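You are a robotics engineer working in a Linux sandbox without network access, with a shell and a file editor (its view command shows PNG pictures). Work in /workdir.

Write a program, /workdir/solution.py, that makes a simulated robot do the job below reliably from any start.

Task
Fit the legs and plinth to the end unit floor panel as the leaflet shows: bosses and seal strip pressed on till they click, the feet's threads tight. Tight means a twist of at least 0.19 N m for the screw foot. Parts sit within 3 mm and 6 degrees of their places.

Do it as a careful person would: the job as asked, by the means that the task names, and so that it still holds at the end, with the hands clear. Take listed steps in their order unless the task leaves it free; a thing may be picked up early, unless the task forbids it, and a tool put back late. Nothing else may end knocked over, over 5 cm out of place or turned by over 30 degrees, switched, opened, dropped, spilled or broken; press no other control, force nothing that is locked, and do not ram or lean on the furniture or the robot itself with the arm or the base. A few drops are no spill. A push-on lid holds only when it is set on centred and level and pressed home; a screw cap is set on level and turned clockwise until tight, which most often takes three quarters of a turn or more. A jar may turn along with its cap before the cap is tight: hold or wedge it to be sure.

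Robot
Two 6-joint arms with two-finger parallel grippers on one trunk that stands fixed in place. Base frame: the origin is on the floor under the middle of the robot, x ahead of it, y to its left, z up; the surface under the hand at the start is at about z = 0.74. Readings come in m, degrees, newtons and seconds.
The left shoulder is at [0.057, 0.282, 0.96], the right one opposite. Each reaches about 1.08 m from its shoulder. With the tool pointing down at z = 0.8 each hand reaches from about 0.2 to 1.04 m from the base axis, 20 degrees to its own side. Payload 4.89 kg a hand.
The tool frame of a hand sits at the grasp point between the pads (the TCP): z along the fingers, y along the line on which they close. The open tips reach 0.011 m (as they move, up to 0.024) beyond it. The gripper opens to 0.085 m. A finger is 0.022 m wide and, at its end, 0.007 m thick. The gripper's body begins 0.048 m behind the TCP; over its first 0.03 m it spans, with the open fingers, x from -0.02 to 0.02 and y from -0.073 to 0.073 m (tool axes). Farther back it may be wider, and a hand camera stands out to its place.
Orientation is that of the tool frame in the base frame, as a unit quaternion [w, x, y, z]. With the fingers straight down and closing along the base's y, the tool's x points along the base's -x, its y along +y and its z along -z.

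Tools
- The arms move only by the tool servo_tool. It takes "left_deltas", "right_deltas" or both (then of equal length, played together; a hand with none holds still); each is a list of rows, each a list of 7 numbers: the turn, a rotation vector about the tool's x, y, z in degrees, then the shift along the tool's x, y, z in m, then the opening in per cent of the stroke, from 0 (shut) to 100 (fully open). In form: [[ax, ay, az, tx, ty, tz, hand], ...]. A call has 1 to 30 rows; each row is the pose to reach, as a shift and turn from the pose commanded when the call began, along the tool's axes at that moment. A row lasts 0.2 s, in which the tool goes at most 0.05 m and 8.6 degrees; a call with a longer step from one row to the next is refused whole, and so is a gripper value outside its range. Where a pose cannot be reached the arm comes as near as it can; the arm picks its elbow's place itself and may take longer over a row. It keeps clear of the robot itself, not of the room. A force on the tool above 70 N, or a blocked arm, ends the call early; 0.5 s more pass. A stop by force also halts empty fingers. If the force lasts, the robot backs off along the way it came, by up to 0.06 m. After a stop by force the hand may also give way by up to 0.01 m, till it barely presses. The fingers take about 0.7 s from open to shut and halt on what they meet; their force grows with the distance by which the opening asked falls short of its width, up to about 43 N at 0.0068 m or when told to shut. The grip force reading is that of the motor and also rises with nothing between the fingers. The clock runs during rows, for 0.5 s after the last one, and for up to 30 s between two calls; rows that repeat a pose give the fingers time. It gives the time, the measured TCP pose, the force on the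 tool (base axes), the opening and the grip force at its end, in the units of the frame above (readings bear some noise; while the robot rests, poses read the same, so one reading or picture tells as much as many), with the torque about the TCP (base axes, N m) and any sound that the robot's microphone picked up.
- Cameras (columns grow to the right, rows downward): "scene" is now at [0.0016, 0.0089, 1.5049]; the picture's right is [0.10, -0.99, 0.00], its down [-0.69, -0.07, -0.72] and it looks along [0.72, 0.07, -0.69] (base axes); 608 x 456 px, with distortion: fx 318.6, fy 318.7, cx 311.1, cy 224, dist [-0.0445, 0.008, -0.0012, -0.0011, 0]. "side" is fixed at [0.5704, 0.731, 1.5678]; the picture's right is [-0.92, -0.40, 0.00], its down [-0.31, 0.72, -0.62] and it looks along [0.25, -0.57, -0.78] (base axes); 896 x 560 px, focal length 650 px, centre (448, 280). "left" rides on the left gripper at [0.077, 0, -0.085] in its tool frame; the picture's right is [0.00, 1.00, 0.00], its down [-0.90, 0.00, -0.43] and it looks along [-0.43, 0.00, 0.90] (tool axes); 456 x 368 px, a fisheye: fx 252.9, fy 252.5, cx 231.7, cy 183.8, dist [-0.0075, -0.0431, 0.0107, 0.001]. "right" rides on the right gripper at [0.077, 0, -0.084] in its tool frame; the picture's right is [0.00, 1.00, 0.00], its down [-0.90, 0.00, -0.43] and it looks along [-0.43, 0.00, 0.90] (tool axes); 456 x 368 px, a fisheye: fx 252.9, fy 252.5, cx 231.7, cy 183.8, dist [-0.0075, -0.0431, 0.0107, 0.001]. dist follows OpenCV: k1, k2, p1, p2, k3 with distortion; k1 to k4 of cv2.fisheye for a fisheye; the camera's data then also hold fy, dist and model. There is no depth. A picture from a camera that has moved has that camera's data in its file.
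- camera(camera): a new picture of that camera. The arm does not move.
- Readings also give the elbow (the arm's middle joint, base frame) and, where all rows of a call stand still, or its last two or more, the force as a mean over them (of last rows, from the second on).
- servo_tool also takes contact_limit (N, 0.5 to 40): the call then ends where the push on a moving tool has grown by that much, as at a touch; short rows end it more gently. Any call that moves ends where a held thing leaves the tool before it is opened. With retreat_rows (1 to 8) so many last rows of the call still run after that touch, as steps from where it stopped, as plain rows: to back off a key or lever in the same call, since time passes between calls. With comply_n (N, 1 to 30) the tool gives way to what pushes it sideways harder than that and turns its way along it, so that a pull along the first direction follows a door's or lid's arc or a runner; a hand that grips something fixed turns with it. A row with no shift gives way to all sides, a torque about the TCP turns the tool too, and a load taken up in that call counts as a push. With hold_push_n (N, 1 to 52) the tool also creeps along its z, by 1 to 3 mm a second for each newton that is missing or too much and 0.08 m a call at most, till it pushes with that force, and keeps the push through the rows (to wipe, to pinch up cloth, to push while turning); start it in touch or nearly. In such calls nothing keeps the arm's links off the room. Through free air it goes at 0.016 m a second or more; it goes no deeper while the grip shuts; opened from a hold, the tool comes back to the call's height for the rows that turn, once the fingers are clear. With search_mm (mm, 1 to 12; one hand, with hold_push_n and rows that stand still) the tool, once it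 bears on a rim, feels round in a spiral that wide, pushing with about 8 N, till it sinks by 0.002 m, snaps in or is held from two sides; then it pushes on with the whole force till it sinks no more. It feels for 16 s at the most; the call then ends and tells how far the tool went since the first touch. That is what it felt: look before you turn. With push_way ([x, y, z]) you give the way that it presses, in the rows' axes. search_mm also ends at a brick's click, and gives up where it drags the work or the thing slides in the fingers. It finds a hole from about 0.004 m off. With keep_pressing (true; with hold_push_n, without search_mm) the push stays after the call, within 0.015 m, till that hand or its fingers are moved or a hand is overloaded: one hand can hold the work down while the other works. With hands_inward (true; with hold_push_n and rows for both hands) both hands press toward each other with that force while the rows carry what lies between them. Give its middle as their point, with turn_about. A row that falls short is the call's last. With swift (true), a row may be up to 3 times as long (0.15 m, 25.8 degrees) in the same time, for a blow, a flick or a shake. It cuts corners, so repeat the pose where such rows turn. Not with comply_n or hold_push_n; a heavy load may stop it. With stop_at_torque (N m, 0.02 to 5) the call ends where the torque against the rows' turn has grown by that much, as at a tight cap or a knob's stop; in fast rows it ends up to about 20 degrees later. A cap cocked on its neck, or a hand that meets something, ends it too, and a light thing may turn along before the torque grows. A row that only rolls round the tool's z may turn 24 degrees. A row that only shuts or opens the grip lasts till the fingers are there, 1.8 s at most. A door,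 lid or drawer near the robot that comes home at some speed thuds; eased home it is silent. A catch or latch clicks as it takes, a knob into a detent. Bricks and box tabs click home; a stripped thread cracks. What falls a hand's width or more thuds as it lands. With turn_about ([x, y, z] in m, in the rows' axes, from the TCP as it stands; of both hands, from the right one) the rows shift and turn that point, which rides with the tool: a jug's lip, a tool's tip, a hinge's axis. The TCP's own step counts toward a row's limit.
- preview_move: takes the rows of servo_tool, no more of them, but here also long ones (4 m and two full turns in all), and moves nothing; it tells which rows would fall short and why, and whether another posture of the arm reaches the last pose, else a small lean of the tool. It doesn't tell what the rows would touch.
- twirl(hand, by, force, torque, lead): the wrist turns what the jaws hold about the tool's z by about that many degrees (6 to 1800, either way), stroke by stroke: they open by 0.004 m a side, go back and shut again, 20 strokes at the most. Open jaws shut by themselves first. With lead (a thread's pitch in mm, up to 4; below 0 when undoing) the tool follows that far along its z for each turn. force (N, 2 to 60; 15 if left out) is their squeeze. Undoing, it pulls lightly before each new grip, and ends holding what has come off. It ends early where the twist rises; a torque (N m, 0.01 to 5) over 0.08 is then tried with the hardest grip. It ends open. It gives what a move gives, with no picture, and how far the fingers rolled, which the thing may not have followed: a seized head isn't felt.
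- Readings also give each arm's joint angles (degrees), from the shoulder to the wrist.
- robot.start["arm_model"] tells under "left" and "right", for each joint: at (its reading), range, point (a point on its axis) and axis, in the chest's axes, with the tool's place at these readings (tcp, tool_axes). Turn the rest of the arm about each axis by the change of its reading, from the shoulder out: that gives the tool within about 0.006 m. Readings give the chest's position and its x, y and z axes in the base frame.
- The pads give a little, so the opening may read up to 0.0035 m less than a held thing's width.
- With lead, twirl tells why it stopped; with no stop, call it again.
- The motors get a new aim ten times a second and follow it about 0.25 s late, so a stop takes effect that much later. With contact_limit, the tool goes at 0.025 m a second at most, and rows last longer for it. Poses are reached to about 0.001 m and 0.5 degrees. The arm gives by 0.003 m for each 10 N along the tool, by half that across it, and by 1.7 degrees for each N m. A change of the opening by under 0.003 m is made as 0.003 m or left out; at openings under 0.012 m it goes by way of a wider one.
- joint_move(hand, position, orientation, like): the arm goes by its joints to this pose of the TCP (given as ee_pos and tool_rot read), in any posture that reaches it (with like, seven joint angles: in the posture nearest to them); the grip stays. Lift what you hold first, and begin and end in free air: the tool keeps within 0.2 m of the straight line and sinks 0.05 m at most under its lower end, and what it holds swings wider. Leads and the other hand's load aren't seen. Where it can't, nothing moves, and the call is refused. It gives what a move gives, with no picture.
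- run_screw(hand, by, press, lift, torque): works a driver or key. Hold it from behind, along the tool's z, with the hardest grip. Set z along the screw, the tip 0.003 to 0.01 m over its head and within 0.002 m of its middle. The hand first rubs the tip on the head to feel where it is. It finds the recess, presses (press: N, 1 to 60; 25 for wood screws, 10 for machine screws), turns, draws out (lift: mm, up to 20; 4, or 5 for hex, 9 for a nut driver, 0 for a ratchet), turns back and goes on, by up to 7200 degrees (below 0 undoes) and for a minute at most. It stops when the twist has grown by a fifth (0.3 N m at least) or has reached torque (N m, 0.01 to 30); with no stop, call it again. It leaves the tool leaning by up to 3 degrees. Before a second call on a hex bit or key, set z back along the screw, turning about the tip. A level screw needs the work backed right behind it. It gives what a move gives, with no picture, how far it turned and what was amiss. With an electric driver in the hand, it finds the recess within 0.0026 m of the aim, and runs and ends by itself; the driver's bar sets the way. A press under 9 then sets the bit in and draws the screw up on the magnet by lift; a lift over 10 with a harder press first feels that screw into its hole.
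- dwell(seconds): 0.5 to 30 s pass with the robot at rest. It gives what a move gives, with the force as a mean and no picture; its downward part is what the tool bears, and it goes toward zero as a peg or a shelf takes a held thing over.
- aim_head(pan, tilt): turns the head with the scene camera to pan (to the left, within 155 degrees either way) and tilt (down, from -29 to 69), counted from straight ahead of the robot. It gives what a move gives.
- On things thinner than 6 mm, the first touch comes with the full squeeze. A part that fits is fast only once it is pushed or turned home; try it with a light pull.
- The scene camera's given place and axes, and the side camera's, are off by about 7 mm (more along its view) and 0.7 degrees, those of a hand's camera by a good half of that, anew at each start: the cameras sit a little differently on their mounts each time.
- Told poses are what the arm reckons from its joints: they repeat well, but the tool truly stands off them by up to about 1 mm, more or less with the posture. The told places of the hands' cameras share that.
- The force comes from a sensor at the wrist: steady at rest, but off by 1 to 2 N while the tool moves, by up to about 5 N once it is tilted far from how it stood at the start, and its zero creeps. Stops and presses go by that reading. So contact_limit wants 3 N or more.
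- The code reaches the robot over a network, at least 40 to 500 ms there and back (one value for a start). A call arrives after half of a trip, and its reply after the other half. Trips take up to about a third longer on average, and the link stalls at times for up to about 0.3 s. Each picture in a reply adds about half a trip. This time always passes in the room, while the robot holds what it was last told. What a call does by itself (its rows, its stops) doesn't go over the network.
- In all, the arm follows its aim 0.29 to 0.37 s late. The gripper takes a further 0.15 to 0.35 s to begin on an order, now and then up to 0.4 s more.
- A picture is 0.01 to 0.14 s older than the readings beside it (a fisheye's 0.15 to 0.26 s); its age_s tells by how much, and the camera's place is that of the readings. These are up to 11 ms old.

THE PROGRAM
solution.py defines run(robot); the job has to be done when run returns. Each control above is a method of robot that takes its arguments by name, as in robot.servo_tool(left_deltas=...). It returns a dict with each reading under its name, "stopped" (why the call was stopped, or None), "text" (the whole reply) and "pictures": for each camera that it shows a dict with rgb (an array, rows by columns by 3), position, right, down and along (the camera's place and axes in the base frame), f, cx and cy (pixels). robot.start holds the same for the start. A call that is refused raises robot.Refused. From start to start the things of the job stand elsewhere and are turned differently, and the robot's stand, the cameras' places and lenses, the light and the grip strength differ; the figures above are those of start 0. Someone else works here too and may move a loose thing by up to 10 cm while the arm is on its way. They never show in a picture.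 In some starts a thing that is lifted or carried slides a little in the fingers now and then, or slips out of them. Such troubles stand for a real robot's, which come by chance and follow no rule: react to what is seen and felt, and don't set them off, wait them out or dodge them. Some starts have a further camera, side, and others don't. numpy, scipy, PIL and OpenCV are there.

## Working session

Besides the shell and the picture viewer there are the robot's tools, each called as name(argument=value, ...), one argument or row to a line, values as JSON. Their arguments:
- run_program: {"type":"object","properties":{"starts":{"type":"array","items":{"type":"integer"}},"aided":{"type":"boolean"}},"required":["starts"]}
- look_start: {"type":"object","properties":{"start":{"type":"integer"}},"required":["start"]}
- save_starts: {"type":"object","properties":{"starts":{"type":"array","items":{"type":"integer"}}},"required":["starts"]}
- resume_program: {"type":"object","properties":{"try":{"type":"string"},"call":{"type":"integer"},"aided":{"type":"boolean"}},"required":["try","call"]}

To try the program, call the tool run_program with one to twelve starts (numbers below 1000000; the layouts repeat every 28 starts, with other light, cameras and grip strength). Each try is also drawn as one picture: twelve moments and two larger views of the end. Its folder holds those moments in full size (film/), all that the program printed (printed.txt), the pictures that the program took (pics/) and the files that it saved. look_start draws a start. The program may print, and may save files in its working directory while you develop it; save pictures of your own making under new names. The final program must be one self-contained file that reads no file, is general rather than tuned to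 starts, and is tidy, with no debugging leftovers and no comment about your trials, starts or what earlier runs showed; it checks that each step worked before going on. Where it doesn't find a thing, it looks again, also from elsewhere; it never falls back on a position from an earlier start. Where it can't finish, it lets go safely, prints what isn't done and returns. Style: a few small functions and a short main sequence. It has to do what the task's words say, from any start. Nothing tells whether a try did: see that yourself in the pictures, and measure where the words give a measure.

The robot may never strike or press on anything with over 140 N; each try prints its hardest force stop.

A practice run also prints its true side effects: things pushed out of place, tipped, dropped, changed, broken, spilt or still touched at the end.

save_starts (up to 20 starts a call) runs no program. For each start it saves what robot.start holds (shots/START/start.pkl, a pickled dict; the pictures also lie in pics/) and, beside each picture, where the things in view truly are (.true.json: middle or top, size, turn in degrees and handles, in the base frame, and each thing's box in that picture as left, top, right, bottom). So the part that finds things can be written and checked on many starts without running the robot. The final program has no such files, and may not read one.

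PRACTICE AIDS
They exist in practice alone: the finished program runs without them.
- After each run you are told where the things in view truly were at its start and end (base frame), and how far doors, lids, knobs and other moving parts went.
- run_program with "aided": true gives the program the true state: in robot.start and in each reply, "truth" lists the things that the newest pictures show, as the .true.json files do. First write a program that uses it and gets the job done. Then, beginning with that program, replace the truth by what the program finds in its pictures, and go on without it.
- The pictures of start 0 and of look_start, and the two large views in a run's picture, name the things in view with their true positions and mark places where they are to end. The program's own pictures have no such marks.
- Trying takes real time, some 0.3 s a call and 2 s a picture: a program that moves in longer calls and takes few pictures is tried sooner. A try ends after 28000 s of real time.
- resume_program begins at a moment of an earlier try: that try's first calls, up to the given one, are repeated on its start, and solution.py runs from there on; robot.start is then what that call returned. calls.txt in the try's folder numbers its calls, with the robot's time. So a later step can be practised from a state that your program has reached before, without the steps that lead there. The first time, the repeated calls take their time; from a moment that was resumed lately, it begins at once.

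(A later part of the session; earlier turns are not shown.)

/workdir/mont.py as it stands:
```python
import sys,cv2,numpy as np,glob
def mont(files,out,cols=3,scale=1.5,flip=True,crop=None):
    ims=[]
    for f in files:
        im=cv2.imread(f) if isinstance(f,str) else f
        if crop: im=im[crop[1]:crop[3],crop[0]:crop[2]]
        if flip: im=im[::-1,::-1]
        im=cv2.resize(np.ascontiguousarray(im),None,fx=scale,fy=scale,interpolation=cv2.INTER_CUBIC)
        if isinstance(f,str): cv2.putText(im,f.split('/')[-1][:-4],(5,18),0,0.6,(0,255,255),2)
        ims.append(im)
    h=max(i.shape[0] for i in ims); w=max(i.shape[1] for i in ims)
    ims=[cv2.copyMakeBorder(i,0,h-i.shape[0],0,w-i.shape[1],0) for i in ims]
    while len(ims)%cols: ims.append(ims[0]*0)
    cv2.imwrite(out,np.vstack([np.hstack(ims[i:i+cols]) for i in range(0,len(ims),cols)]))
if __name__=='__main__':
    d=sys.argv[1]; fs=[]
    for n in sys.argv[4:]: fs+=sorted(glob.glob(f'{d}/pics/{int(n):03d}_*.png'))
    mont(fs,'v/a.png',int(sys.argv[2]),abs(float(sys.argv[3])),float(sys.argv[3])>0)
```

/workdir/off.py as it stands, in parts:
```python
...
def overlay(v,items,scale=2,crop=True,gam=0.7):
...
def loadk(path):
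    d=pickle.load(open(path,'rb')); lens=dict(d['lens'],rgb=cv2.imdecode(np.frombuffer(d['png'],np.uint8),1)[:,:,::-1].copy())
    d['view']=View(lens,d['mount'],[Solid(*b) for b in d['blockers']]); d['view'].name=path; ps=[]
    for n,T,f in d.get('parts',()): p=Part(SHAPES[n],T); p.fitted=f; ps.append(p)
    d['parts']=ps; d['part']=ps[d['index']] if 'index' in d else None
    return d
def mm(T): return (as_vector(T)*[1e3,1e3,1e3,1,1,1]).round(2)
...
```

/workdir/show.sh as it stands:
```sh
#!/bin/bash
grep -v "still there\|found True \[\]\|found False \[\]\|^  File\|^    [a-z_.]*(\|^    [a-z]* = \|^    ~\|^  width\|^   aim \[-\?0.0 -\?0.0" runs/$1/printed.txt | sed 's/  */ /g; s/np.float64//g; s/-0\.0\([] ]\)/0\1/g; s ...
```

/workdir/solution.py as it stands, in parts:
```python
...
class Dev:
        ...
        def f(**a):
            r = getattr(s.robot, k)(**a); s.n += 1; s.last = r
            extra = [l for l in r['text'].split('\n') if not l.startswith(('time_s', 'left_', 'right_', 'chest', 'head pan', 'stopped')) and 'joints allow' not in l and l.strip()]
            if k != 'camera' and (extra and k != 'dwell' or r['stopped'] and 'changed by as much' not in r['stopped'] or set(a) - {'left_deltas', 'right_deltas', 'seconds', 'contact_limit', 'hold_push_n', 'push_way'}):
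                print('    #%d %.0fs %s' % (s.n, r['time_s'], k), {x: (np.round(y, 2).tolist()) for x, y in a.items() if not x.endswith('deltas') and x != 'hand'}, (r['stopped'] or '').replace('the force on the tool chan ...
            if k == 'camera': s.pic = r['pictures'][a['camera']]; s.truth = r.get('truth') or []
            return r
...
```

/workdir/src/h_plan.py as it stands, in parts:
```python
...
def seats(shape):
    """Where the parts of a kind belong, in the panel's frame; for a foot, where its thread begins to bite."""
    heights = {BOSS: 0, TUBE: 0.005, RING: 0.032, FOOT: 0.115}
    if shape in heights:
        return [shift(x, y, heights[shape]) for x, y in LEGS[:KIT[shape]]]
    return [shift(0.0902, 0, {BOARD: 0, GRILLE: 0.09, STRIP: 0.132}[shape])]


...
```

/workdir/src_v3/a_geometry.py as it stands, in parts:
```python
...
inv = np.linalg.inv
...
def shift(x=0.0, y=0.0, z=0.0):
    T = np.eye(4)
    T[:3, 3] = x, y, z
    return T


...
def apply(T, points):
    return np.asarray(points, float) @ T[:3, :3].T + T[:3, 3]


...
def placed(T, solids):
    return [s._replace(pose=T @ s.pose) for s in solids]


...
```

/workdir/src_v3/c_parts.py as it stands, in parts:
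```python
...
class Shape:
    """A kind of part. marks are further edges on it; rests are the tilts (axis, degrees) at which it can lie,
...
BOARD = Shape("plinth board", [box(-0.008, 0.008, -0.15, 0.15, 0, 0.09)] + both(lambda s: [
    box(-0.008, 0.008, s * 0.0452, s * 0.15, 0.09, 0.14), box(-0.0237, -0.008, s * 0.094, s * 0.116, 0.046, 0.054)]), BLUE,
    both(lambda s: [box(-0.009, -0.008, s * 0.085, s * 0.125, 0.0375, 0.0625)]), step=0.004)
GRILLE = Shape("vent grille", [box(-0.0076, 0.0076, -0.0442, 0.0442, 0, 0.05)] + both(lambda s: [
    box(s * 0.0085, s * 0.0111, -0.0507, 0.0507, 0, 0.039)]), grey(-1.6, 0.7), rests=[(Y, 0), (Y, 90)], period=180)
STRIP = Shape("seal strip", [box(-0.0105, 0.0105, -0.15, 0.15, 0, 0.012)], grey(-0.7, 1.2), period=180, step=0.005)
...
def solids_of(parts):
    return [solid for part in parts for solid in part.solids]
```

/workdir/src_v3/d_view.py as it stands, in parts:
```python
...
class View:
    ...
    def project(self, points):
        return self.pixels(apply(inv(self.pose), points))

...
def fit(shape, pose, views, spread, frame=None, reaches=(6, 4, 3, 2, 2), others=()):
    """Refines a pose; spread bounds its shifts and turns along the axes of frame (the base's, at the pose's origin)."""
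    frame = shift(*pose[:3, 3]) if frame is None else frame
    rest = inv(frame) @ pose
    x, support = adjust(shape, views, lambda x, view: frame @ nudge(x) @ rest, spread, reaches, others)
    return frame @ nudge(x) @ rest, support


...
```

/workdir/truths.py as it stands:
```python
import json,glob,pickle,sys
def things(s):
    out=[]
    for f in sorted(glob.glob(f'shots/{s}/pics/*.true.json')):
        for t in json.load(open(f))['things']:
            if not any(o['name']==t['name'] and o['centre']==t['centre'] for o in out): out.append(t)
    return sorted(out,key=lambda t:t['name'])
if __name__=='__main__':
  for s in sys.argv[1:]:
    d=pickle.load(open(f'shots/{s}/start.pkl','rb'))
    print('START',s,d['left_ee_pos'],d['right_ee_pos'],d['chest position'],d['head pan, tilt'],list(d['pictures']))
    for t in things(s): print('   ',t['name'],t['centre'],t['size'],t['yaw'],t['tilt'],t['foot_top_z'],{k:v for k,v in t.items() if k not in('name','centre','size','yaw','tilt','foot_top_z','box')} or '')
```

```bash
cd /workdir && cat off.py && ./show.sh 026_start8 200 | tail -120 && ls runs | tail -20 && ls runs/026_start8 | head -150 | tr '\n' ' '
```

```text
import json,glob,sys
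for f in sorted(glob.glob('/workdir/src/[a-z]_*.py')): exec(compile(open(f).read(),f,'exec'))
def loadp(path):
    p=json.load(open(path.replace('.png','.json'))); p['rgb']=cv2.imread(path)[:,:,::-1].copy(); return p
def loadv(path,mount,opening=0.085):
    p=loadp(path); v=View(p,mount); v.name=path
    if p.get('model')=='fisheye': v.blockers=placed(v.told@inv(CAMERA),hand_solids(opening))
    return v
def overlay(v,items,scale=2,crop=True,gam=0.7):
    im=(255*(np.asarray(v.lens['rgb'])[:,:,::-1]/255.)**gam).astype(np.uint8)
    im=cv2.resize(im,None,fx=scale,fy=scale,interpolation=cv2.INTER_CUBIC); al=[]
    for sh,T in items:
        _,uv,_=v.contour(sh,T); al.append(uv)
        for u in (uv+0.5)*scale-0.5: cv2.circle(im,(int(round(u[0])),int(round(u[1]))),1,(0,0,255),-1)
    al=np.vstack(al)
    if crop and len(al):
        lo=np.maximum((al.min(0)-12)*scale,0).astype(int); hi=((al.max(0)+12)*scale).astype(int); im=im[lo[1]:hi[1],lo[0]:hi[0]]
    return im
from mont import mont
def shapefit(fn,par,poses,views,pspread,mounts=None,reaches=(6,4,3,2,2,2),step=0.002,fixed=(),mspread=(0.004,)*3+(0.5,)*3):
    """offline: fit shape parameters, several poses and (optionally) camera mounts"""
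    names=[k for k in par if k not in fixed]; hs=list(mounts or [])
    sp=np.r_[[0.003]*len(names),np.tile(pspread,len(poses)),np.tile(mspread,len(hs))]; x=np.zeros(len(sp))
    def unpack(x):
        p=dict(par); p.update({k:par[k]+x[i] for i,k in enumerate(names)}); o=len(names)
        Ts=[shift(*T[:3,3])@nudge(x[o+6*i:o+6*i+6])@shift(*-T[:3,3])@T for i,T in enumerate(poses)]; o+=6*len(poses)
        return p,Ts,{h:mounts[h]@nudge(x[o+6*i:o+6*i+6]) for i,h in enumerate(hs)}
    for reach in reaches:
        p,Ts,Ms=unpack(x); sh=Shape(*fn(p),step=step); R=[];E=[];W=[]
        alt=[unpack(x+d) for d in np.diag(sp*1e-3)]; ash=[Shape(*fn(a[0])) for a in alt]
        for v in views:
            h=v.name.split('_')[-1][:-4]
            if h in Ms: v.mount=Ms[h]
            for j,T in enumerate(Ts):
              for k,s in enumerate(sh.drawn):
                one=Shape(sh.solids,step=step); one.drawn=[s]
                pts,uv,n=v.contour(one,T)
                if len(pts)<2: continue
                e,c=v.edges(uv,n,reach); loc=apply(inv(s.pose),pts)/(s.half+1e-12); cols=[]
                for a,b in zip(alt,ash):
                    q=apply(a[1][j]@b.drawn[k].pose,loc*(b.drawn[k].half+1e-12))
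                    cols.append(((v.pixels(apply(inv(v.told@a[2].get(h,v.mount)),q))-uv)*n).sum(1)*1e3)
                R.append(np.column_stack(cols));E.append(e);W.append(c)
        J,e,c=np.vstack(R),np.concatenate(E),np.concatenate(W); st=np.zeros(len(x))
        for width in (reach,0.5*reach,0.3*reach,0.3*reach):
            w=c**2/(1+((e-J@st)/width)**2)**2
            st=np.linalg.solve(J.T@(w[:,None]*J)+np.eye(len(x)),J.T@(w*e)-x/sp)
        x=x+st*sp
    p,Ts,Ms=unpack(x); print('med|e|',np.median(np.abs(e-J@st)).round(2),len(e),{k:round(float(v)*1000,1) for k,v in p.items()})
    for T in Ts: print('   ',np.round(T[:3,3],4),np.round(as_vector(T)[3:],2))
    for h in Ms:
        print('   mount',h,np.round(as_vector(Ms[h])*[1e3,1e3,1e3,1,1,1],2))
    for v in views:
        h=v.name.split('_')[-1][:-4]
        if h in Ms: v.mount=Ms[h]
    return Shape(*fn(p)),Ts,Ms
def multifit(mk,par,items,reaches=(5,4,3,2,2,2),fixed=()):
    """items: (view, pose, spread(6, in pose's own frame)); shared shape parameters"""
    names=[k for k in par if k not in fixed]; n=len(names); sp=np.r_[[.002]*n,np.concatenate([i[2] for i in items])]; x=np.zeros(len(sp))
    def P(x): return {**par,**{k:par[k]+x[i] for i,k in enumerate(names)}}
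    for reach in reaches:
        sh=mk(P(x)); ash=[mk(P(x+d)) for d in np.diag(sp*1e-3)[:n]]; R=[];E=[];W=[]
        for j,(vw,T0,_) in enumerate(items):
            o=n+6*j; T=T0@nudge(x[o:o+6])
            for k,s in enumerate(sh.drawn):
                keep=sh.drawn; sh.drawn=[s]; pts,uv,nr=vw.contour(sh,T); sh.drawn=keep
                if len(pts)<2: continue
                e,c=vw.edges(uv,nr,reach); loc=apply(inv(s.pose),pts)/(s.half+1e-12); J=np.zeros((len(pts),len(x)))
                for i,b in enumerate(ash): J[:,i]=((vw.project(apply(T@b.drawn[k].pose,loc*(b.drawn[k].half+1e-12)))-uv)*nr).sum(1)*1e3
                for i in range(6): J[:,o+i]=((vw.project(apply(T0@nudge(x[o:o+6]+np.eye(6)[i]*sp[o+i]*1e-3),pts))-uv)*nr).sum(1)*1e3
                R.append(J);E.append(e);W.append(c)
        J,e,c=np.vstack(R),np.concatenate(E),np.concatenate(W); st=np.zeros(len(x))
        for width in (reach,.5*reach,.3*reach,.3*reach):
            w=c**2/(1+((e-J@st)/width)**2)**2; st=np.linalg.solve(J.T@(w[:,None]*J)+np.eye(len(x)),J.T@(w*e)-x/sp)
        x=x+st*sp
    print('med',np.median(np.abs(e-J@st)).round(2),{k:round(float(a)*1000,2) for k,a in P(x).items()})
    print((x[n:].reshape(-1,6)*[1e3,1e3,1e3,1,1,1]).round(2))
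    return mk(P(x)),[it[1]@nudge(x[n+6*j:n+6*j+6]) for j,it in enumerate(items)]
import pickle
SHAPES={s.name:s for s in KIT}
def loadk(path):
    d=pickle.load(open(path,'rb')); lens=dict(d['lens'],rgb=cv2.imdecode(np.frombuffer(d['png'],np.uint8),1)[:,:,::-1].copy())
    d['view']=View(lens,d['mount'],[Solid(*b) for b in d['blockers']]); d['view'].name=path; ps=[]
    for n,T,f in d.get('parts',()): p=Part(SHAPES[n],T); p.fitted=f; ps.append(p)
    d['parts']=ps; d['part']=ps[d['index']] if 'index' in d else None
    return d
def mm(T): return (as_vector(T)*[1e3,1e3,1e3,1,1,1]).round(2)
np.set_printoptions(suppress=True, precision=4, linewidth=200)
 k33 assembly 0.84 [ 0.247 0.0137 -0.1699 -0.0129 0.0227 0.0807] | true [ 0.8 -0.1 -0.1] yaw 0 tilt 0/0
 aim [0. 0.]
 touch [-0.082 -0.1912 0.114 ] [ 0.4 -0.3 0. ]
 home False [-0.051 -0.2661 -0.0908] [-0.6 0.6 14.5]
 after k34 0.79 [-1.1 -0.4 0.2 -0.1 0.1 0. ] | true [-0.3 -0.4 -0.1] tilt 0/0 t=362
== saved leg tube call 206 t 362.4
k35 reach peg ring left cost 3.9 lean 40 score 0.62 moved [ 0.5156 -0.2979 0.0303 0.001 -0.0007 0.1794] at [ 0.6321 -0.1209 0.7404] | true [ 0.9 -0.1 1.1] yaw -0 tilt 0/0
 k36 held 0.83 [ 0.611 -0.2963 -0.0026 0.0255 0.4318 0.5299] | true [0.5 0.1 1.6] yaw -0 tilt 0/0
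 k37 assembly 0.87 [ 0.1095 0.2963 0.0119 -0.0029 0.0025 0.0041] | true [ 0.7 -0.4 -0.1] yaw 0 tilt 0/0
 aim [0. 0.]
 touch [-0.1179 0.6525 0.949 ] [-0.4 -2.3 1.9]
 home False [-0.1179 0.6525 0.949 ] [-0.4 -2.3 1.9]
 after k38 0.76 [-0.3 -0.1 -0.5 0.3 0. 1.8] | true [0.6 0.2 2.3] yaw 1 tilt 0/0 t=396
k39 reach peg ring right cost 6.8 lean 40 score 0.58 moved [ 0.96 -1.2 -0. 0. 0. -0.29] at [ 0.6602 -0.0464 0.7404] | true [-0.3 1.2 1.1] yaw -0 tilt 0/0
 k40 held 0.58 [-1.94 -0.04 -0.01 0.15 -3.05 0.06] | true [0.3 0.7 6.2] yaw -0 tilt 4/2
 k41 assembly 0.80 [ 0.1953 -1.1879 0.079 0.0708 -0.0179 -0.0764] | true [ 0.6 0.8 -0.2] yaw 0 tilt 0/0
 aim [0. 0.]
 touch [ 0.38 -0.13 100.62] [-0.8 -1.5 -0.5]
 touch [-0.02 -0.13 95.92] [-1. -1.4 -0.5]
 aim [0.0506 0.9987]
 touch [ 0.54 -0.01 95.88] [-0.8 -1.1 1.4]
 aim [-0.0506 -0.9987]
 touch [-0.25 -0.57 -3.57] [-0.9 -0.7 0.3]
 home False [-0.31 -1.57 -3.57] [-0.9 -0.7 0.3]
 after k42 0.69 [-0.6 -1.5 -0.7 0.9 0.2 0.8] | true [-0.3 0.2 2.6] yaw -1 tilt 0/0 t=442
== saved peg ring call 251 t 442.0
k43 reach plinth board left cost 1.4 lean 30 score 0.62 moved [0.3885 0.4213 0.4793 0.0049 0.0078 0.1111] at [0.9827 0.0504 0.7457] | true [ 0.2 -0.3 0.3] yaw -0 tilt 0/0
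 k44 held 0.66 [-0.0498 -0.1165 -0.0262 0.1145 -0.4573 0.0723] | true [ 0.7 -0.1 -0.4] yaw 0 tilt 0/0
 k45 assembly 0.64 [-0.6217 0.7419 0.6549 -0.0222 0.0359 0.1007] | true [ 1.2 0. -0.9] yaw -0 tilt 0/0
 aim [0. 0.]
 touch [-0.6803 -0.4619 -0.8034] [-0.7 0.7 4.4]
 home False [-0.6803 -0.4619 -0.8034] [-0.7 0.7 4.4]
 after k46 0.75 [-2.4 -0.9 -0.9 -0.1 0.5 -0.4] | true [-0.2 -0.5 -0.7] yaw -0 tilt 0/0 t=477
== saved plinth board call 269 t 477.1
k47 reach vent grille left cost 0.3 lean 9 score 0.74 moved [-0.7477 0.4443 -0.053 0.0006 -0.0019 -0.2072] at [0.7421 0.1732 0.7583] | true [ 0.9 -0.2 -0.3] yaw 0 tilt 0/0
 k48 held 0.76 [-0.7453 -0.0158 0.0241 0.2536 -0.1431 -0.2746] | true [-0.2 0.1 -0.7] yaw -0 tilt 0/0
 k49 assembly 0.77 [-0.0677 0.2861 -0.2228 -0.0475 -0.0349 -0.0475] | true [ 1.2 -0.3 -0.6] yaw 0 tilt 0/0
 k[50] board 0.67 [88.71 -1.31 -0.2 -0.09 -0. -0.49] | true [ 1.4 0.3 -0.3] yaw 1 tilt 0/0
 aim [0. 0.]
 touch [ 0.5858 0.022 -0.147 ] [-0.1 -0.4 1.1]
 home False [ 0.6491 0.0879 -0.2506] [-0.6 -0.5 5.5]
 after k51 0.81 [-0.4 0.5 -1.8 0.2 -0.1 -0.2] | true [ 0.5 0.8 -0.3] yaw -0 tilt 0/0 t=508
== saved vent grille call 288 t 508.1
k52 reach seal strip left cost 0.7 lean 9 score 0.90 moved [ 1.17 -3.09 0.15 -0. -0. -0.02] at [0.6434 0.1422 0.7401] 
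 k53 held 0.86 [-6.59 -0.19 -0.02 0.15 1.05 -0.12] 
 k54 held 0.88 [-1.6 0.35 -0.01 -0.4 0.16 0.19] 
 k55 assembly 0.77 [ 0.368 -0.2405 -0.1554 -0.0947 0.0593 -0.0799] | true [ 0.9 0. -0.5] yaw 0 tilt 0/0
 k[56, 57] board 0.58 [ 88.96 -19.94 -0.12 0.03 -0. 0.01] | true [ 1.8 19.4 -0.2] yaw 0 tilt 0/0
 aim [0. 0.]
 touch [ 0.0667 0.4983 -0.4861] [ 0.1 -0.9 0.4]
 home False [ 0.9058 0.3298 -0.6817] [-2.2 -0.4 34.2]
Trouble: the seal strip did not click
 k58 held 0.90 [-0.6009 -0.2983 -0.0083 0.2734 0.9785 -0.0347] 
 set down at 1.24 [ 0.7 -0.1 0.6]
k59 reach seal strip left cost 0.7 lean 9 score 0.94 moved [ 0.39 -1.38 0.12 -0. -0. -0.08] at [0.6432 0.1509 0.7408] 
 k60 held 0.91 [-5.62 -0. -0.02 -0.07 0.66 -0.12] 
 k61 held 0.89 [-0.5976 -0.2151 -0.0059 0.2202 0.5953 0.0214] 
 k62 assembly 0.78 [-0.0104 -0.0238 0.23 -0.1098 0.0862 -0.0614] | true [ 0.9 0.2 -0.1] yaw 0 tilt 0/0
 k[63, 64] board 0.58 [88.83 -1.77 0. 0.1 0. 0.02] | true [0.9 1.5 0.2] yaw 0 tilt 0/0
 aim [0. 0.]
 touch [-0.4132 0.2808 0.042 ] [-0.1 -0.8 -0.2]
 home False [ 0.3981 0.3338 -0.3661] [-2.6 -0.3 35.4]
Trouble: the seal strip did not click
 k65 held 0.93 [-0.0609 -0.1391 -0.0054 0.1749 1.0133 0.1919] 
 set down at 0.8547 [ 0.4 -0.8 0.2]
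k66 reach seal strip left cost 0.7 lean 9 score 0.96 moved [ 0.9322 -0.9471 0.0918 0.0004 -0.0001 -0.0634] at [0.6428 0.1569 0.7413] 
 k67 held 0.92 [-6.52 -0.09 -0.02 0.05 0.63 -0.13] 
 k68 held 0.90 [ 0.0489 -0.1216 -0.0039 0.1231 0.5109 0.0529] 
 k69 assembly 0.77 [-0.1714 -0.032 0.2716 -0.0818 0.0694 -0.0422] | true [ 1.2 0.2 -0.1] yaw 0 tilt 0/0
 k[70, 71] board 0.60 [88.39 -1.92 0.03 0.07 0. -0.36] | true [1.5 1.4 0.2] yaw 0 tilt 0/0
 aim [0. 0.]
 touch [0.05 0.41 9.86] [ 0.4 -1. -0.7]
 aim [-0.9982 0.0608]
 touch [ 0.44 0.59 10.41] [ 0.1 -1. 0.5]
 aim [ 0.9982 -0.0608]
 touch [-0.1584 0.3664 0.4601] [-0.2 -0.9 0.6]
 home False [ 2.15 -0.22 0.29] [-2.1 0.2 35.8]
Trouble: the seal strip did not click
 k72 held 0.93 [-0.9662 0.1822 -0.0085 -0.206 0.8605 0.1072] 
 set down at 0.7568 [ 0.7 -0.8 0.4]
k73 reach seal strip left cost 0.7 lean 9 score 0.95 moved [ 1.0261 -1.1711 0.0977 0.0003 -0.0001 -0.0995] at [0.6426 0.1636 0.7413] 
 k74 held 0.89 [-3.77 -0.22 -0.01 0.16 0.23 -0.26] 
 k75 held 0.90 [-2.21 0.19 -0.01 -0.21 0.23 0.1 ] 
 k76 assembly 0.77 [ 0.063 -0.0672 0.2222 -0.0831 0.0415 -0.078 ] | true [ 1. 0.2 -0. ] yaw 0 tilt 0/0
 k[77, 78] board 0.42 [91.27 -1.8 0.11 0.06 0. 1.62] | true [-1.5 1.8 0.3] yaw -1 tilt 0/0
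 aim [0. 0.]
 touch [ 0.37 0.28 10.51] [-0.2 -0.5 0.6]
 aim [-0.9995 0.0318]
 touch [ 0.02 0.15 10.32] [-0.2 -0.9 -0.4]
 aim [ 0.9995 -0.0318]
 touch [-0.43 -0. 10.49] [-0.3 -0.9 -0.9]
 aim [-2. 0.06]
 touch [-0.04 0.27 10.67] [-0.1 -1.3 0.6]
 aim [ 2. -0.06]
 touch [-0.01 -0.43 10.34] [ 0.1 -0.8 -0.6]
 aim [-3. 0.1]
 touch [ 0.04 0.94 10.67] [-0.4 -0.8 0.5]
 aim [ 3. -0.1]
 touch [ 0.39 0.01 10.34] [ 0. -0.8 0.1]
Trouble: the seal strip does not go in
 k79 held 0.93 [ 0.4052 -0.2316 -0.0041 0.2553 0.5558 0.1982] 
 set down at 0.801 [ 0.8 -1.6 1.3]
k80 reach seal strip left cost 0.7 lean 9 score 0.95 moved [ 0.7092 -0.6404 0.0939 0.001 -0.0001 -0.071 ] at [0.6426 0.1694 0.7416] 
 k81 held 0.91 [-4.91 -0.28 -0.01 0.27 0.24 -0.02] 
 k82 held 0.91 [-1.0623 0.2592 -0.0068 -0.276 0.6605 0.2454] 
 k83 assembly 0.78 [-0.0534 0.1156 0.3357 -0.0753 0.0262 -0.0653] | true [ 1. 0.1 -0.2] yaw 0 tilt 0/0
 k[84, 85] board 0.53 [88.48 -1.66 0.31 0.1 0. -0.37] | true [ 1.2 1.1 -0.1] yaw 1 tilt 0/0
 aim [0. 0.]
 touch [ 0.28 0.24 10.02] [ 0.3 -1.3 0.4]
 aim [-0.9981 0.0623]
 touch [ 0.78 -0. 9.84] [ 0.6 -1.1 0.7]
 aim [ 0.9981 -0.0623]
 touch [-0.1258 -0.2379 0.4297] [-0.4 -1.3 0.3]
 home False [ 2.08 -0.59 0.09] [-2.4 -0.6 35. ]
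Trouble: the seal strip did not click
Traceback (most recent call last):
<run_path>.Trouble: the seal strip did not click
008_start2
009_start2
010_start2
011_start2
012_start2
013_start2
014_start2
015_start2
016_start2
017_start2
018_start2
019_start2
020_start2
021_start2
022_start2
023_start2
024_start2
025_start2
026_start0
026_start8
calls.txt film film.png k001_hover.pkl k002_held.pkl k003_assembly.pkl k004_after.pkl k005_hover.pkl k006_held.pkl k007_assembly.pkl k008_after.pkl k009_hover.pkl k010_held.pkl k011_assembly.pkl k012_after.pkl k013_hover.pkl k014_held.pkl k015_assembly.pkl k016_after.pkl k017_hover.pkl k018_held.pkl k019_hover.pkl k020_held.pkl k021_assembly.pkl k022_after.pkl k023_hover.pkl k024_held.pkl k025_assembly.pkl k026_after.pkl k027_hover.pkl k028_held.pkl k029_assembly.pkl k030_after.pkl k031_hover.pkl k032_held.pkl k033_assembly.pkl k034_after.pkl k035_hover.pkl k036_held.pkl k037_assembly.pkl k038_after.pkl k039_hover.pkl k040_held.pkl k041_assembly.pkl k042_after.pkl k043_hover.pkl k044_held.pkl k045_assembly.pkl k046_after.pkl k047_hover.pkl k048_held.pkl k049_assembly.pkl k050_board.pkl k051_after.pkl k052_hover.pkl k053_held.pkl k054_held.pkl k055_assembly.pkl k056_board.pkl k057_board.pkl k058_held.pkl k059_hover.pkl k060_held.pkl k061_held.pkl k062_assembly.pkl k063_board.pkl k064_board.pkl k065_held.pkl k066_hover.pkl k067_held.pkl k068_held.pkl k069_assembly.pkl k070_board.pkl k071_board.pkl k072_held.pkl k073_hover.pkl k074_held.pkl k075_held.pkl k076_assembly.pkl k077_board.pkl k078_board.pkl k079_held.pkl k080_hover.pkl k081_held.pkl k082_held.pkl k083_assembly.pkl k084_board.pkl k085_board.pkl pics printed.txt solution.py state_116.pkl state_206.pkl state_251.pkl state_269.pkl state_288.pkl state_39.pkl 
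```

View /workdir/start0/pics/000_side.png

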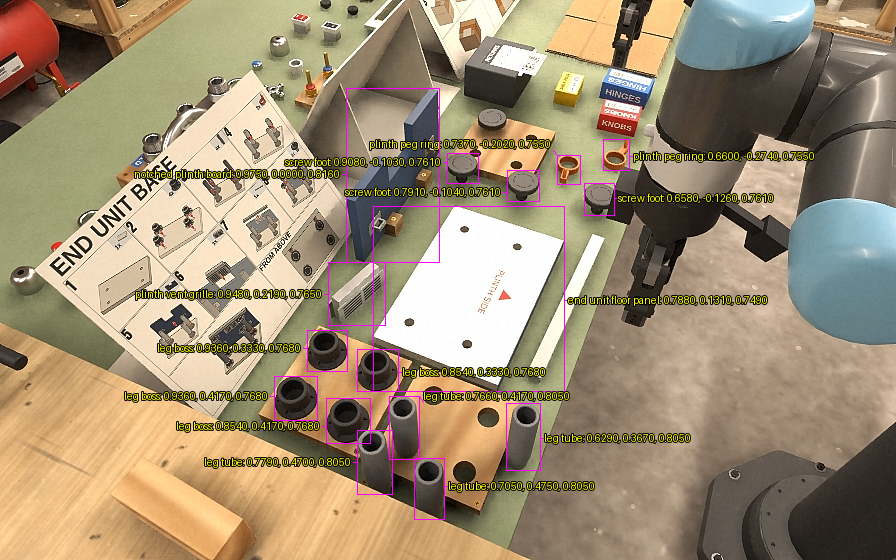

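```bash
cd /workdir && export OMP_NUM_THREADS=1 && cat > t_strip.py <<'EOF'
from off import *
ims=[]
for k in (52,53,54,57,59,60):
    d=loadk(glob.glob('runs/026_start8/k%03d_*.pkl'%k)[0]); v=d['view']
    T=d.get('nominal',d['pose']) if d['kind']!='board' else loadk(glob.glob('runs/026_start8/k054_*.pkl')[0])['pose']
    if d['kind']=='hover': T=d['part'].pose
    ends=[v.project(apply(T,[[0,s*0.15,0.012]]))[0] for s in (1,-1)]
    e=min(ends,key=lambda u:abs(u[1]-184)); print(k,d['kind'],ends)
    im=overlay(v,[(STRIP,T)],scale=6,crop=False,gam=1.0)
    c=(e*6).astype(int); im=np.pad(im,((240,240),(240,240),(0,0)))[c[1]:c[1]+480,c[0]:c[0]+480]; ims.append(im)
cv2.imwrite('v/a.png',np.vstack([np.hstack(ims[:3]),np.hstack(ims[3:])]))
EOF
python3 t_strip.py; ls runs/026_start8/pics | head -30
```

```text
52 hover [array([235.5341, 297.1445]), array([235.5495, -39.881 ])]
53 held [array([235.5945, 337.9003]), array([236.8653, -90.3607])]
54 held [array([235.0979, 338.7483]), array([234.0253, -83.4008])]
57 board [array([235.2545, 339.0519]), array([236.3922, -81.147 ])]
59 hover [array([234.4078, 299.9109]), array([236.8474, -35.861 ])]
60 held [array([235.1963, 338.4966]), array([236.1611, -92.8718])]
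000_left.json
000_left.png
000_right.json
000_right.png
000_scene.json
000_scene.png
000_side.json
000_side.png
004_right.json
004_right.png
009_left.json
009_left.png
013_left.json
013_left.png
016_left.json
016_left.png
020_left.json
020_left.png
024_left.json
024_left.png
028_left.json
028_left.png
033_right.json
033_right.png
036_right.json
036_right.png
040_right.json
040_right.png
044_right.json
044_right.png
```

View /workdir/v/a.png

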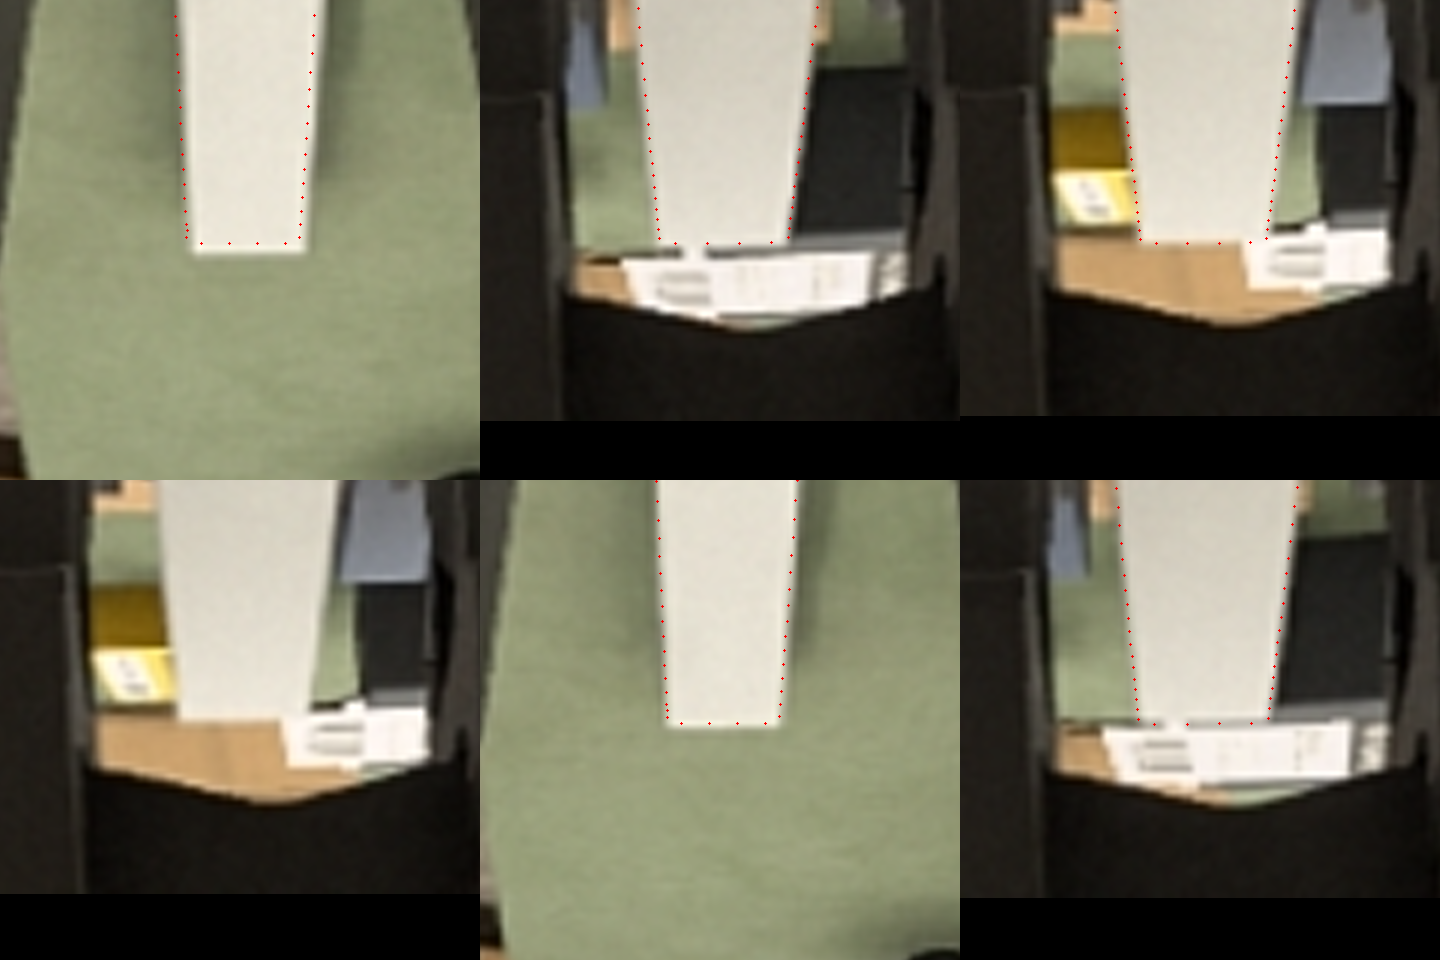

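```bash
cd /workdir && export OMP_NUM_THREADS=1 && ./show.sh 026_start0 200 | tail -75; cat > t_board.py <<'EOF'
from off import *
for run,groups in (('026_start8',[[50],[56,57],[63,64],[70,71],[77,78],[84,85]]),('026_start0',None)):
    if groups is None:
        ks=[int(f.split('/k')[1][:3]) for f in sorted(glob.glob('runs/%s/k*_board.pkl'%run))]; groups=[]
        for k in ks:
            if groups and groups[-1][-1]==k-1: groups[-1].append(k)
            else: groups.append([k])
    for g in groups:
        ds=[loadk('runs/%s/k%03d_board.pkl'%(run,k)) for k in g]; views=[d['view'] for d in ds]; ps=ds[0]['parts']
        panel=ps[0]; board=[p for p in ps if p.shape is BOARD][0]; riders=[p for p in ps if p.shape in (GRILLE,STRIP) and p.fitted]
        loose=[p for p in ps if p.shape in (GRILLE,STRIP) and not p.fitted]
        others=solids_of(p for p in ps if p is not board and p not in riders+loose)
        whole=Shape('plinth',BOARD.solids+[s for p in riders for s in placed(inv(seats(BOARD)[0])@seats(p.shape)[0],p.shape.solids)],None,BOARD.marks,step=0.003)
        print(run,g,len(riders))
        for dy in (0,0.004,-0.004,0.008,-0.008):
            pose,score=fit(whole,panel.pose@seats(BOARD)[0]@shift(y=dy),views,[0.002,0.003,0.0005,0.2,0.05,0.5],reaches=(5,4,3,3,2,2),others=others)
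            print('   ',dy,'%.3f'%score,mm(inv(panel.pose)@pose))
EOF
python3 t_board.py
```

```text
== saved plinth board call 276 t 573.2
k47 reach vent grille left cost 1.9 lean 9 score 0.63 moved [-0.6341 -0.6344 -0.0785 0.0011 0.0017 0.0497] at [0.9478 0.2189 0.7395] | true [0.2 0.1 0.5] yaw -1 tilt 0/0
Trouble: no clear way for the left arm
 k48 held 0.69 [ 0.1882 0.1251 0.003 -0.6951 -0.4118 0.2873] | true [ 0.1 -0.2 0.8] yaw -0 tilt 1/1
 set down at -0.0494 [2.1 0.6 1.9]
Trouble: no clear way for the left arm
k49 reach vent grille left cost 3.1 lean 14 score 0.47 moved [-0.0463 -0.0502 0.0923 -0.0005 0.001 -0.1149] at [0.949 0.2196 0.7392] | true [ 0. -0.7 0.8] yaw 0 tilt 0/0
 k50 held 0.70 [-1.49 0.63 -0.01 0.51 -0.73 -0.25] | true [-0.2 0.4 1.6] yaw 0 tilt 1/1
 k51 held 0.69 [-0.0412 0.1641 -0.0201 0.0978 0.3201 0.1198] | true [-0.7 0.4 2. ] yaw -0 tilt 1/0
 k52 assembly 0.73 [ 0.5916 -0.6207 0.7153 0.0264 -0.0147 -0.2572] | true [ 0.1 -1.4 0.1] yaw 0 tilt 0/0
 k[53, 54] board 0.49 [89.96 8.19 -0.31 0.03 -0. 0.31] | true [-1. 8.3 0.2] yaw 0 tilt 0/0
 aim [0. 0.]
 touch [ 0.16 -0.39 47.78] [ 0.4 0.4 -0.7]
 aim [0.0011 1. ]
 touch [ 0.18 -0.09 47.59] [ 0. 0.7 -0.7]
 aim [-0.0011 -1. ]
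 touch [ 0.36 -0.09 47.38] [ 0.5 0.4 -0.5]
 aim [-1. 0.0011]
 touch [-0.37 0.09 45.98] [1.2 0.1 0.1]
 aim [ 1. -0.0011]
 touch [ 0.77 -0.11 45.04] [ 0.2 0.2 -0.8]
 aim [-0.9989 1.0011]
 touch [ 0.36 -0.28 43.32] [1.2 0.5 0.6]
 aim [1.0011 0.9989]
 touch [ 0.06 -0.28 43.68] [0.8 0.3 0. ]
 aim [-1.0011 -0.9989]
 touch [ 0.69 0.22 43.42] [ 0.4 1.2 -0.7]
 aim [ 0.9989 -1.0011]
 touch [ 0.37 0.12 43.02] [0.6 1. 0.1]
 aim [0. 2.]
 touch [ 1.07 -0.58 42.72] [0.3 0.5 0.5]
 aim [-0. -2.]
 touch [-0.21 0.02 43.28] [1.3 0.7 1.1]
 aim [-1. 2.]
 touch [-0.1 -0.44 42.46] [0.8 0.9 0.9]
 aim [1. 2.]
 touch [-0.07 0.16 42.52] [0.8 0.3 0.7]
 aim [-1. -2.]
 touch [ 0.29 -0.52 42.28] [-0.1 0. 0.3]
 aim [ 1. -2.]
 touch [ 0.61 0.22 42.48] [0.1 1.3 1. ]
 aim [-2. 0.]
 touch [-0.04 0.05 41.36] [0.2 0.6 1. ]
 aim [ 2. -0.]
 touch [ 0.27 -0.21 41.24] [0.1 2. 0.2]
 aim [-2. 1.]
 touch [-0.28 0.12 40.22] [0.6 0.6 0.4]
 aim [2. 1.]
 touch [ 0.87 0.02 40.06] [ 0.6 0.9 -0.5]
 aim [-2. -1.]
 touch [ 0.36 -0.58 40.02] [0.9 0.8 0.9]
 aim [ 2. -1.]
 touch [-0.09 -0.31 39.69] [1.1 0.5 0.7]
 aim [0. 3.]
 touch [ 0.42 -0.55 38.54] [ 0. 0.5 -0.5]
 touch [ 0.76 -0.08 26.02] [ 0.7 1.2 -1.2]
 touch [ 0.49 -0.68 16.05] [ 0.6 -0.6 0.9]
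 aim [-0. -3.]
 touch [ 0.72 0.26 18.65] [0.4 0.8 0.4]
 aim [-1. 3.]
 touch [-0.18 -0.12 16.08] [1. 0.8 1.2]
 aim [1. 3.]
 touch [ 0.7 -0.95 27.65] [ 0.3 0.1 -0.8]
 touch [ 0.33 -1.01 18.09] [ 0.4 -0.5 0. ]
Trouble: the vent grille does not go in
 k55 held 0.51 [ 4.77 -0.43 -0. 0.19 -7.92 -0.14] | true [-2.1 2.1 11.9] yaw -5 tilt 28/12
 set down at 5.05 [ 1.2 -0.1 1.4]
Trouble: no clear way for the left arm
Trouble: no clear way for the left arm
Traceback (most recent call last):
<run_path>.Trouble: no clear way for the left arm
026_start8 [50] 0
    0 0.672 [88.75 -1.24 -0.12 -0.06 -0.   -0.44]
    0.004 0.547 [88.35  5.48 -0.02  0.01 -0.   -0.72]
    -0.004 0.672 [88.75 -1.31 -0.14 -0.08 -0.01 -0.45]
    0.008 0.509 [88.5   7.24 -0.06  0.   -0.   -0.65]
    -0.008 0.495 [88.75 -8.51 -0.07  0.02 -0.   -0.37]
026_start8 [56, 57] 1
    0 0.749 [88.9  -1.4  -0.14  0.03 -0.   -0.07]
    0.004 0.749 [88.88 -0.76 -0.1   0.04 -0.   -0.06]
    -0.004 0.748 [88.9  -1.57 -0.16  0.01 -0.   -0.08]
    0.008 0.717 [88.88  8.61 -0.03  0.   -0.   -0.06]
    -0.008 0.746 [88.89 -2.09 -0.16 -0.03 -0.   -0.06]
026_start8 [63, 64] 1
    0 0.779 [88.68 -1.45 -0.18 -0.   -0.   -0.1 ]
    0.004 0.780 [88.7  -1.14 -0.16  0.02 -0.   -0.09]
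    -0.004 0.780 [88.68 -2.03 -0.19  0.02 -0.   -0.08]
    0.008 0.730 [88.69 10.59 -0.11 -0.01 -0.   -0.06]
    -0.008 0.781 [88.68 -2.18 -0.2  -0.02 -0.   -0.07]
026_start8 [70, 71] 1
    0 0.764 [88.61 -1.97 -0.13  0.07  0.   -0.29]
    0.004 0.776 [88.61 -1.11 -0.1   0.03 -0.   -0.3 ]
    -0.004 0.768 [88.61 -2.06 -0.14  0.05 -0.   -0.29]
    0.008 0.703 [88.66  8.03 -0.08  0.05 -0.   -0.27]
    -0.008 0.767 [88.61 -2.15 -0.14  0.03 -0.   -0.3 ]
026_start8 [77, 78] 1
    0 0.771 [89.   -1.    0.09 -0.   -0.    0.03]
    0.004 0.732 [88.98  3.64  0.1   0.03 -0.    0.01]
    -0.004 0.754 [89.   -1.97  0.04  0.01 -0.    0.04]
    0.008 0.740 [88.98  9.9   0.12  0.02 -0.    0.01]
    -0.008 0.726 [89.01 -3.41 -0.03  0.05 -0.    0.07]
026_start8 [84, 85] 1
    0 0.758 [88.69 -1.59  0.2   0.13  0.01 -0.22]
    0.004 0.759 [88.69 -0.72  0.2   0.09  0.   -0.24]
    -0.004 0.754 [88.69 -1.68  0.19  0.11  0.   -0.22]
    0.008 0.677 [88.74  6.85  0.25  0.11  0.   -0.21]
    -0.008 0.741 [88.69 -1.77  0.19  0.09  0.   -0.22]
026_start0 [53, 54] 0
    0 0.597 [90.17 -0.68 -0.12  0.06 -0.01  0.25]
    0.004 0.525 [90.02  3.33 -0.16  0.01 -0.    0.3 ]
    -0.004 0.598 [90.26 -0.89 -0.1   0.03 -0.01  0.21]
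    0.008 0.509 [90.03  7.52 -0.15  0.02 -0.    0.27]
    -0.008 0.514 [90.19 -9.07 -0.16  0.02 -0.    0.18]
```

```bash
cd /workdir && export OMP_NUM_THREADS=1 && cat mock.py | head -70; cat t_plan.py | head -40; sed -n 270,300p runs/026_start0/calls.txt | cut -c1-200
```

```text
import pickle,numpy as np
from scipy.spatial.transform import Rotation as Rot
from truths import things
class Mock:
    class Refused(Exception): pass
    def __init__(s,n):
        s.start=pickle.load(open(f'/workdir/shots/{n}/start.pkl','rb')); s.start['truth']=things(n); s.d=dict(s.start); s.calls=0
    def servo_tool(s,**k):
        s.calls+=1
        for h in('left','right'):
            rows=k.get(h+'_deltas')
            if rows is None: continue
            assert 1<=len(rows)<=30
            r=np.array([[0]*7]+rows); R=Rot.from_rotvec(r[:,:3],degrees=True)
            assert np.linalg.norm(np.diff(r[:,3:6],axis=0),axis=1).max()<=0.05,np.linalg.norm(np.diff(r[:,3:6],axis=0),axis=1).max()
            assert np.degrees((R[:-1].inv()*R[1:]).magnitude()).max()<=8.6,np.degrees((R[:-1].inv()*R[1:]).magnitude()).max()
            R0=Rot.from_quat(np.roll(s.d[h+'_tool_rot'],-1))
            s.d[h+'_ee_pos']=list(np.array(s.d[h+'_ee_pos'])+R0.apply(r[-1,3:6])); s.d[h+'_tool_rot']=list(np.roll((R0*R[-1]).as_quat(),1))
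            s.d[h+'_gripper_width']=r[-1,6]*0.00085; s.d['time_s']=round(s.d['time_s']+0.2*len(rows)+0.8,1)
        return dict(s.d)
    def camera(s,camera): return dict(s.d)
from off import *
from mock import Mock
import time
NAMES={'end unit floor panel':PANEL,'leg boss':BOSS,'leg tube':TUBE,'screw foot':FOOT,'plinth peg ring':RING,'notched plinth board':BOARD,'plinth vent grille':GRILLE}
def truecell(n,rng=None):
    r=Mock(n); cell=Cell(r); rng=rng or np.random.default_rng(n)
    for t in r.start['truth']:
        sh=NAMES[t['name']]; R=turn(Z,t['yaw']+90)@turn(Y,t['tilt']); c=(sh.points.min(0)+sh.points.max(0))/2
        cell.parts.append(Part(sh,shift(*t['centre'])@R@shift(*-c)))
    cell.parts.append(Part(STRIP,shift(cell.panel.pose[0,3]-0.155,cell.panel.pose[1,3],TABLE)))
    B=cell.all(BOARD)[0].pose; cell.furniture=furniture(B)
    cell.parts.append(Part(FOOT,shift(0.906,B[1,3]-0.247,TABLE)))
    if any(overlap(cell.parts[-1],p) for p in cell.parts[:-1]): cell.parts[-1].pose=shift(0.965,B[1,3]-0.13,TABLE)
    return cell
def lean(m): return round(np.degrees(np.arctan2(m.grip.pose[:3,2]@unit(np.cross(m.grip.pose[:3,1],-Z)),-m.grip.pose[2,2])))
def fmt(m): return f'{m.arm.name[0]}{lean(m)}:{m.cost:.1f}' if m else 'XXX'
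def both_ways(cell,p,s):
    m=fitting_move(cell,p,s); o=p.shape.name.split()[-1]+' '+fmt(m)
    if not m or m.cost>5:
        m=stopover_move(cell,p,s,m.cost-1 if m else 20); o+=' park '+fmt(m)
        if m:
            o+=' tip%.0f x%.0f'%(tilt(m.start),1000*(inv(cell.panel.pose)@m.goal)[0,3]); p.pose=m.goal; o+=' then '+fmt(fitting_move(cell,p,s))
    return o
if __name__=='__main__':
  for n in map(int,sys.argv[1:]):
    cell=truecell(n); out=[]; t0=time.time(); P=cell.panel.pose
    for sh in ORDER:
        if sh is TUBE:
            for x in (STRIP,GRILLE): out.append(both_ways(cell,cell.all(x)[0],seats(x)[0]))
        if sh is BOARD: out.append(both_ways(cell,cell.board,seats(sh)[0]))
        o=[]
        for s in seats(sh):
            best=None
            for p in [p for p in cell.all(sh) if not p.fitted]: best=fitting_move(cell,p,s,limit=best.cost if best else 20) or best
            p=best.part if best else p; p.pose=P@s; p.fitted=True; o.append(fmt(best))
        out.append(sh.name.split()[-1]+' '+' '.join(o))
    print(n,' | '.join(out),round(time.time()-t0),flush=True)
270 565.2 s servo_tool
271 566.4 s servo_tool
272 568.7 s servo_tool
273 570.2 s servo_tool
274 572.0 s servo_tool
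275 573.2 s dwell
276 573.5 s camera
277 579.0 s servo_tool
278 580.3 s dwell
279 580.6 s camera
280 581.9 s servo_tool
281 584.6 s servo_tool
282 586.3 s servo_tool
283 588.0 s servo_tool
284 590.8 s servo_tool
285 592.0 s servo_tool
286 593.2 s dwell
287 593.5 s camera
288 594.8 s servo_tool
289 597.1 s servo_tool
290 598.6 s servo_tool
291 600.4 s servo_tool
292 605.2 s servo_tool
293 608.4 s servo_tool
294 609.7 s dwell
295 610.0 s camera
296 613.3 s servo_tool
297 616.6 s servo_tool
298 617.9 s dwell
299 618.1 s camera
300 621.1 s servo_tool
```

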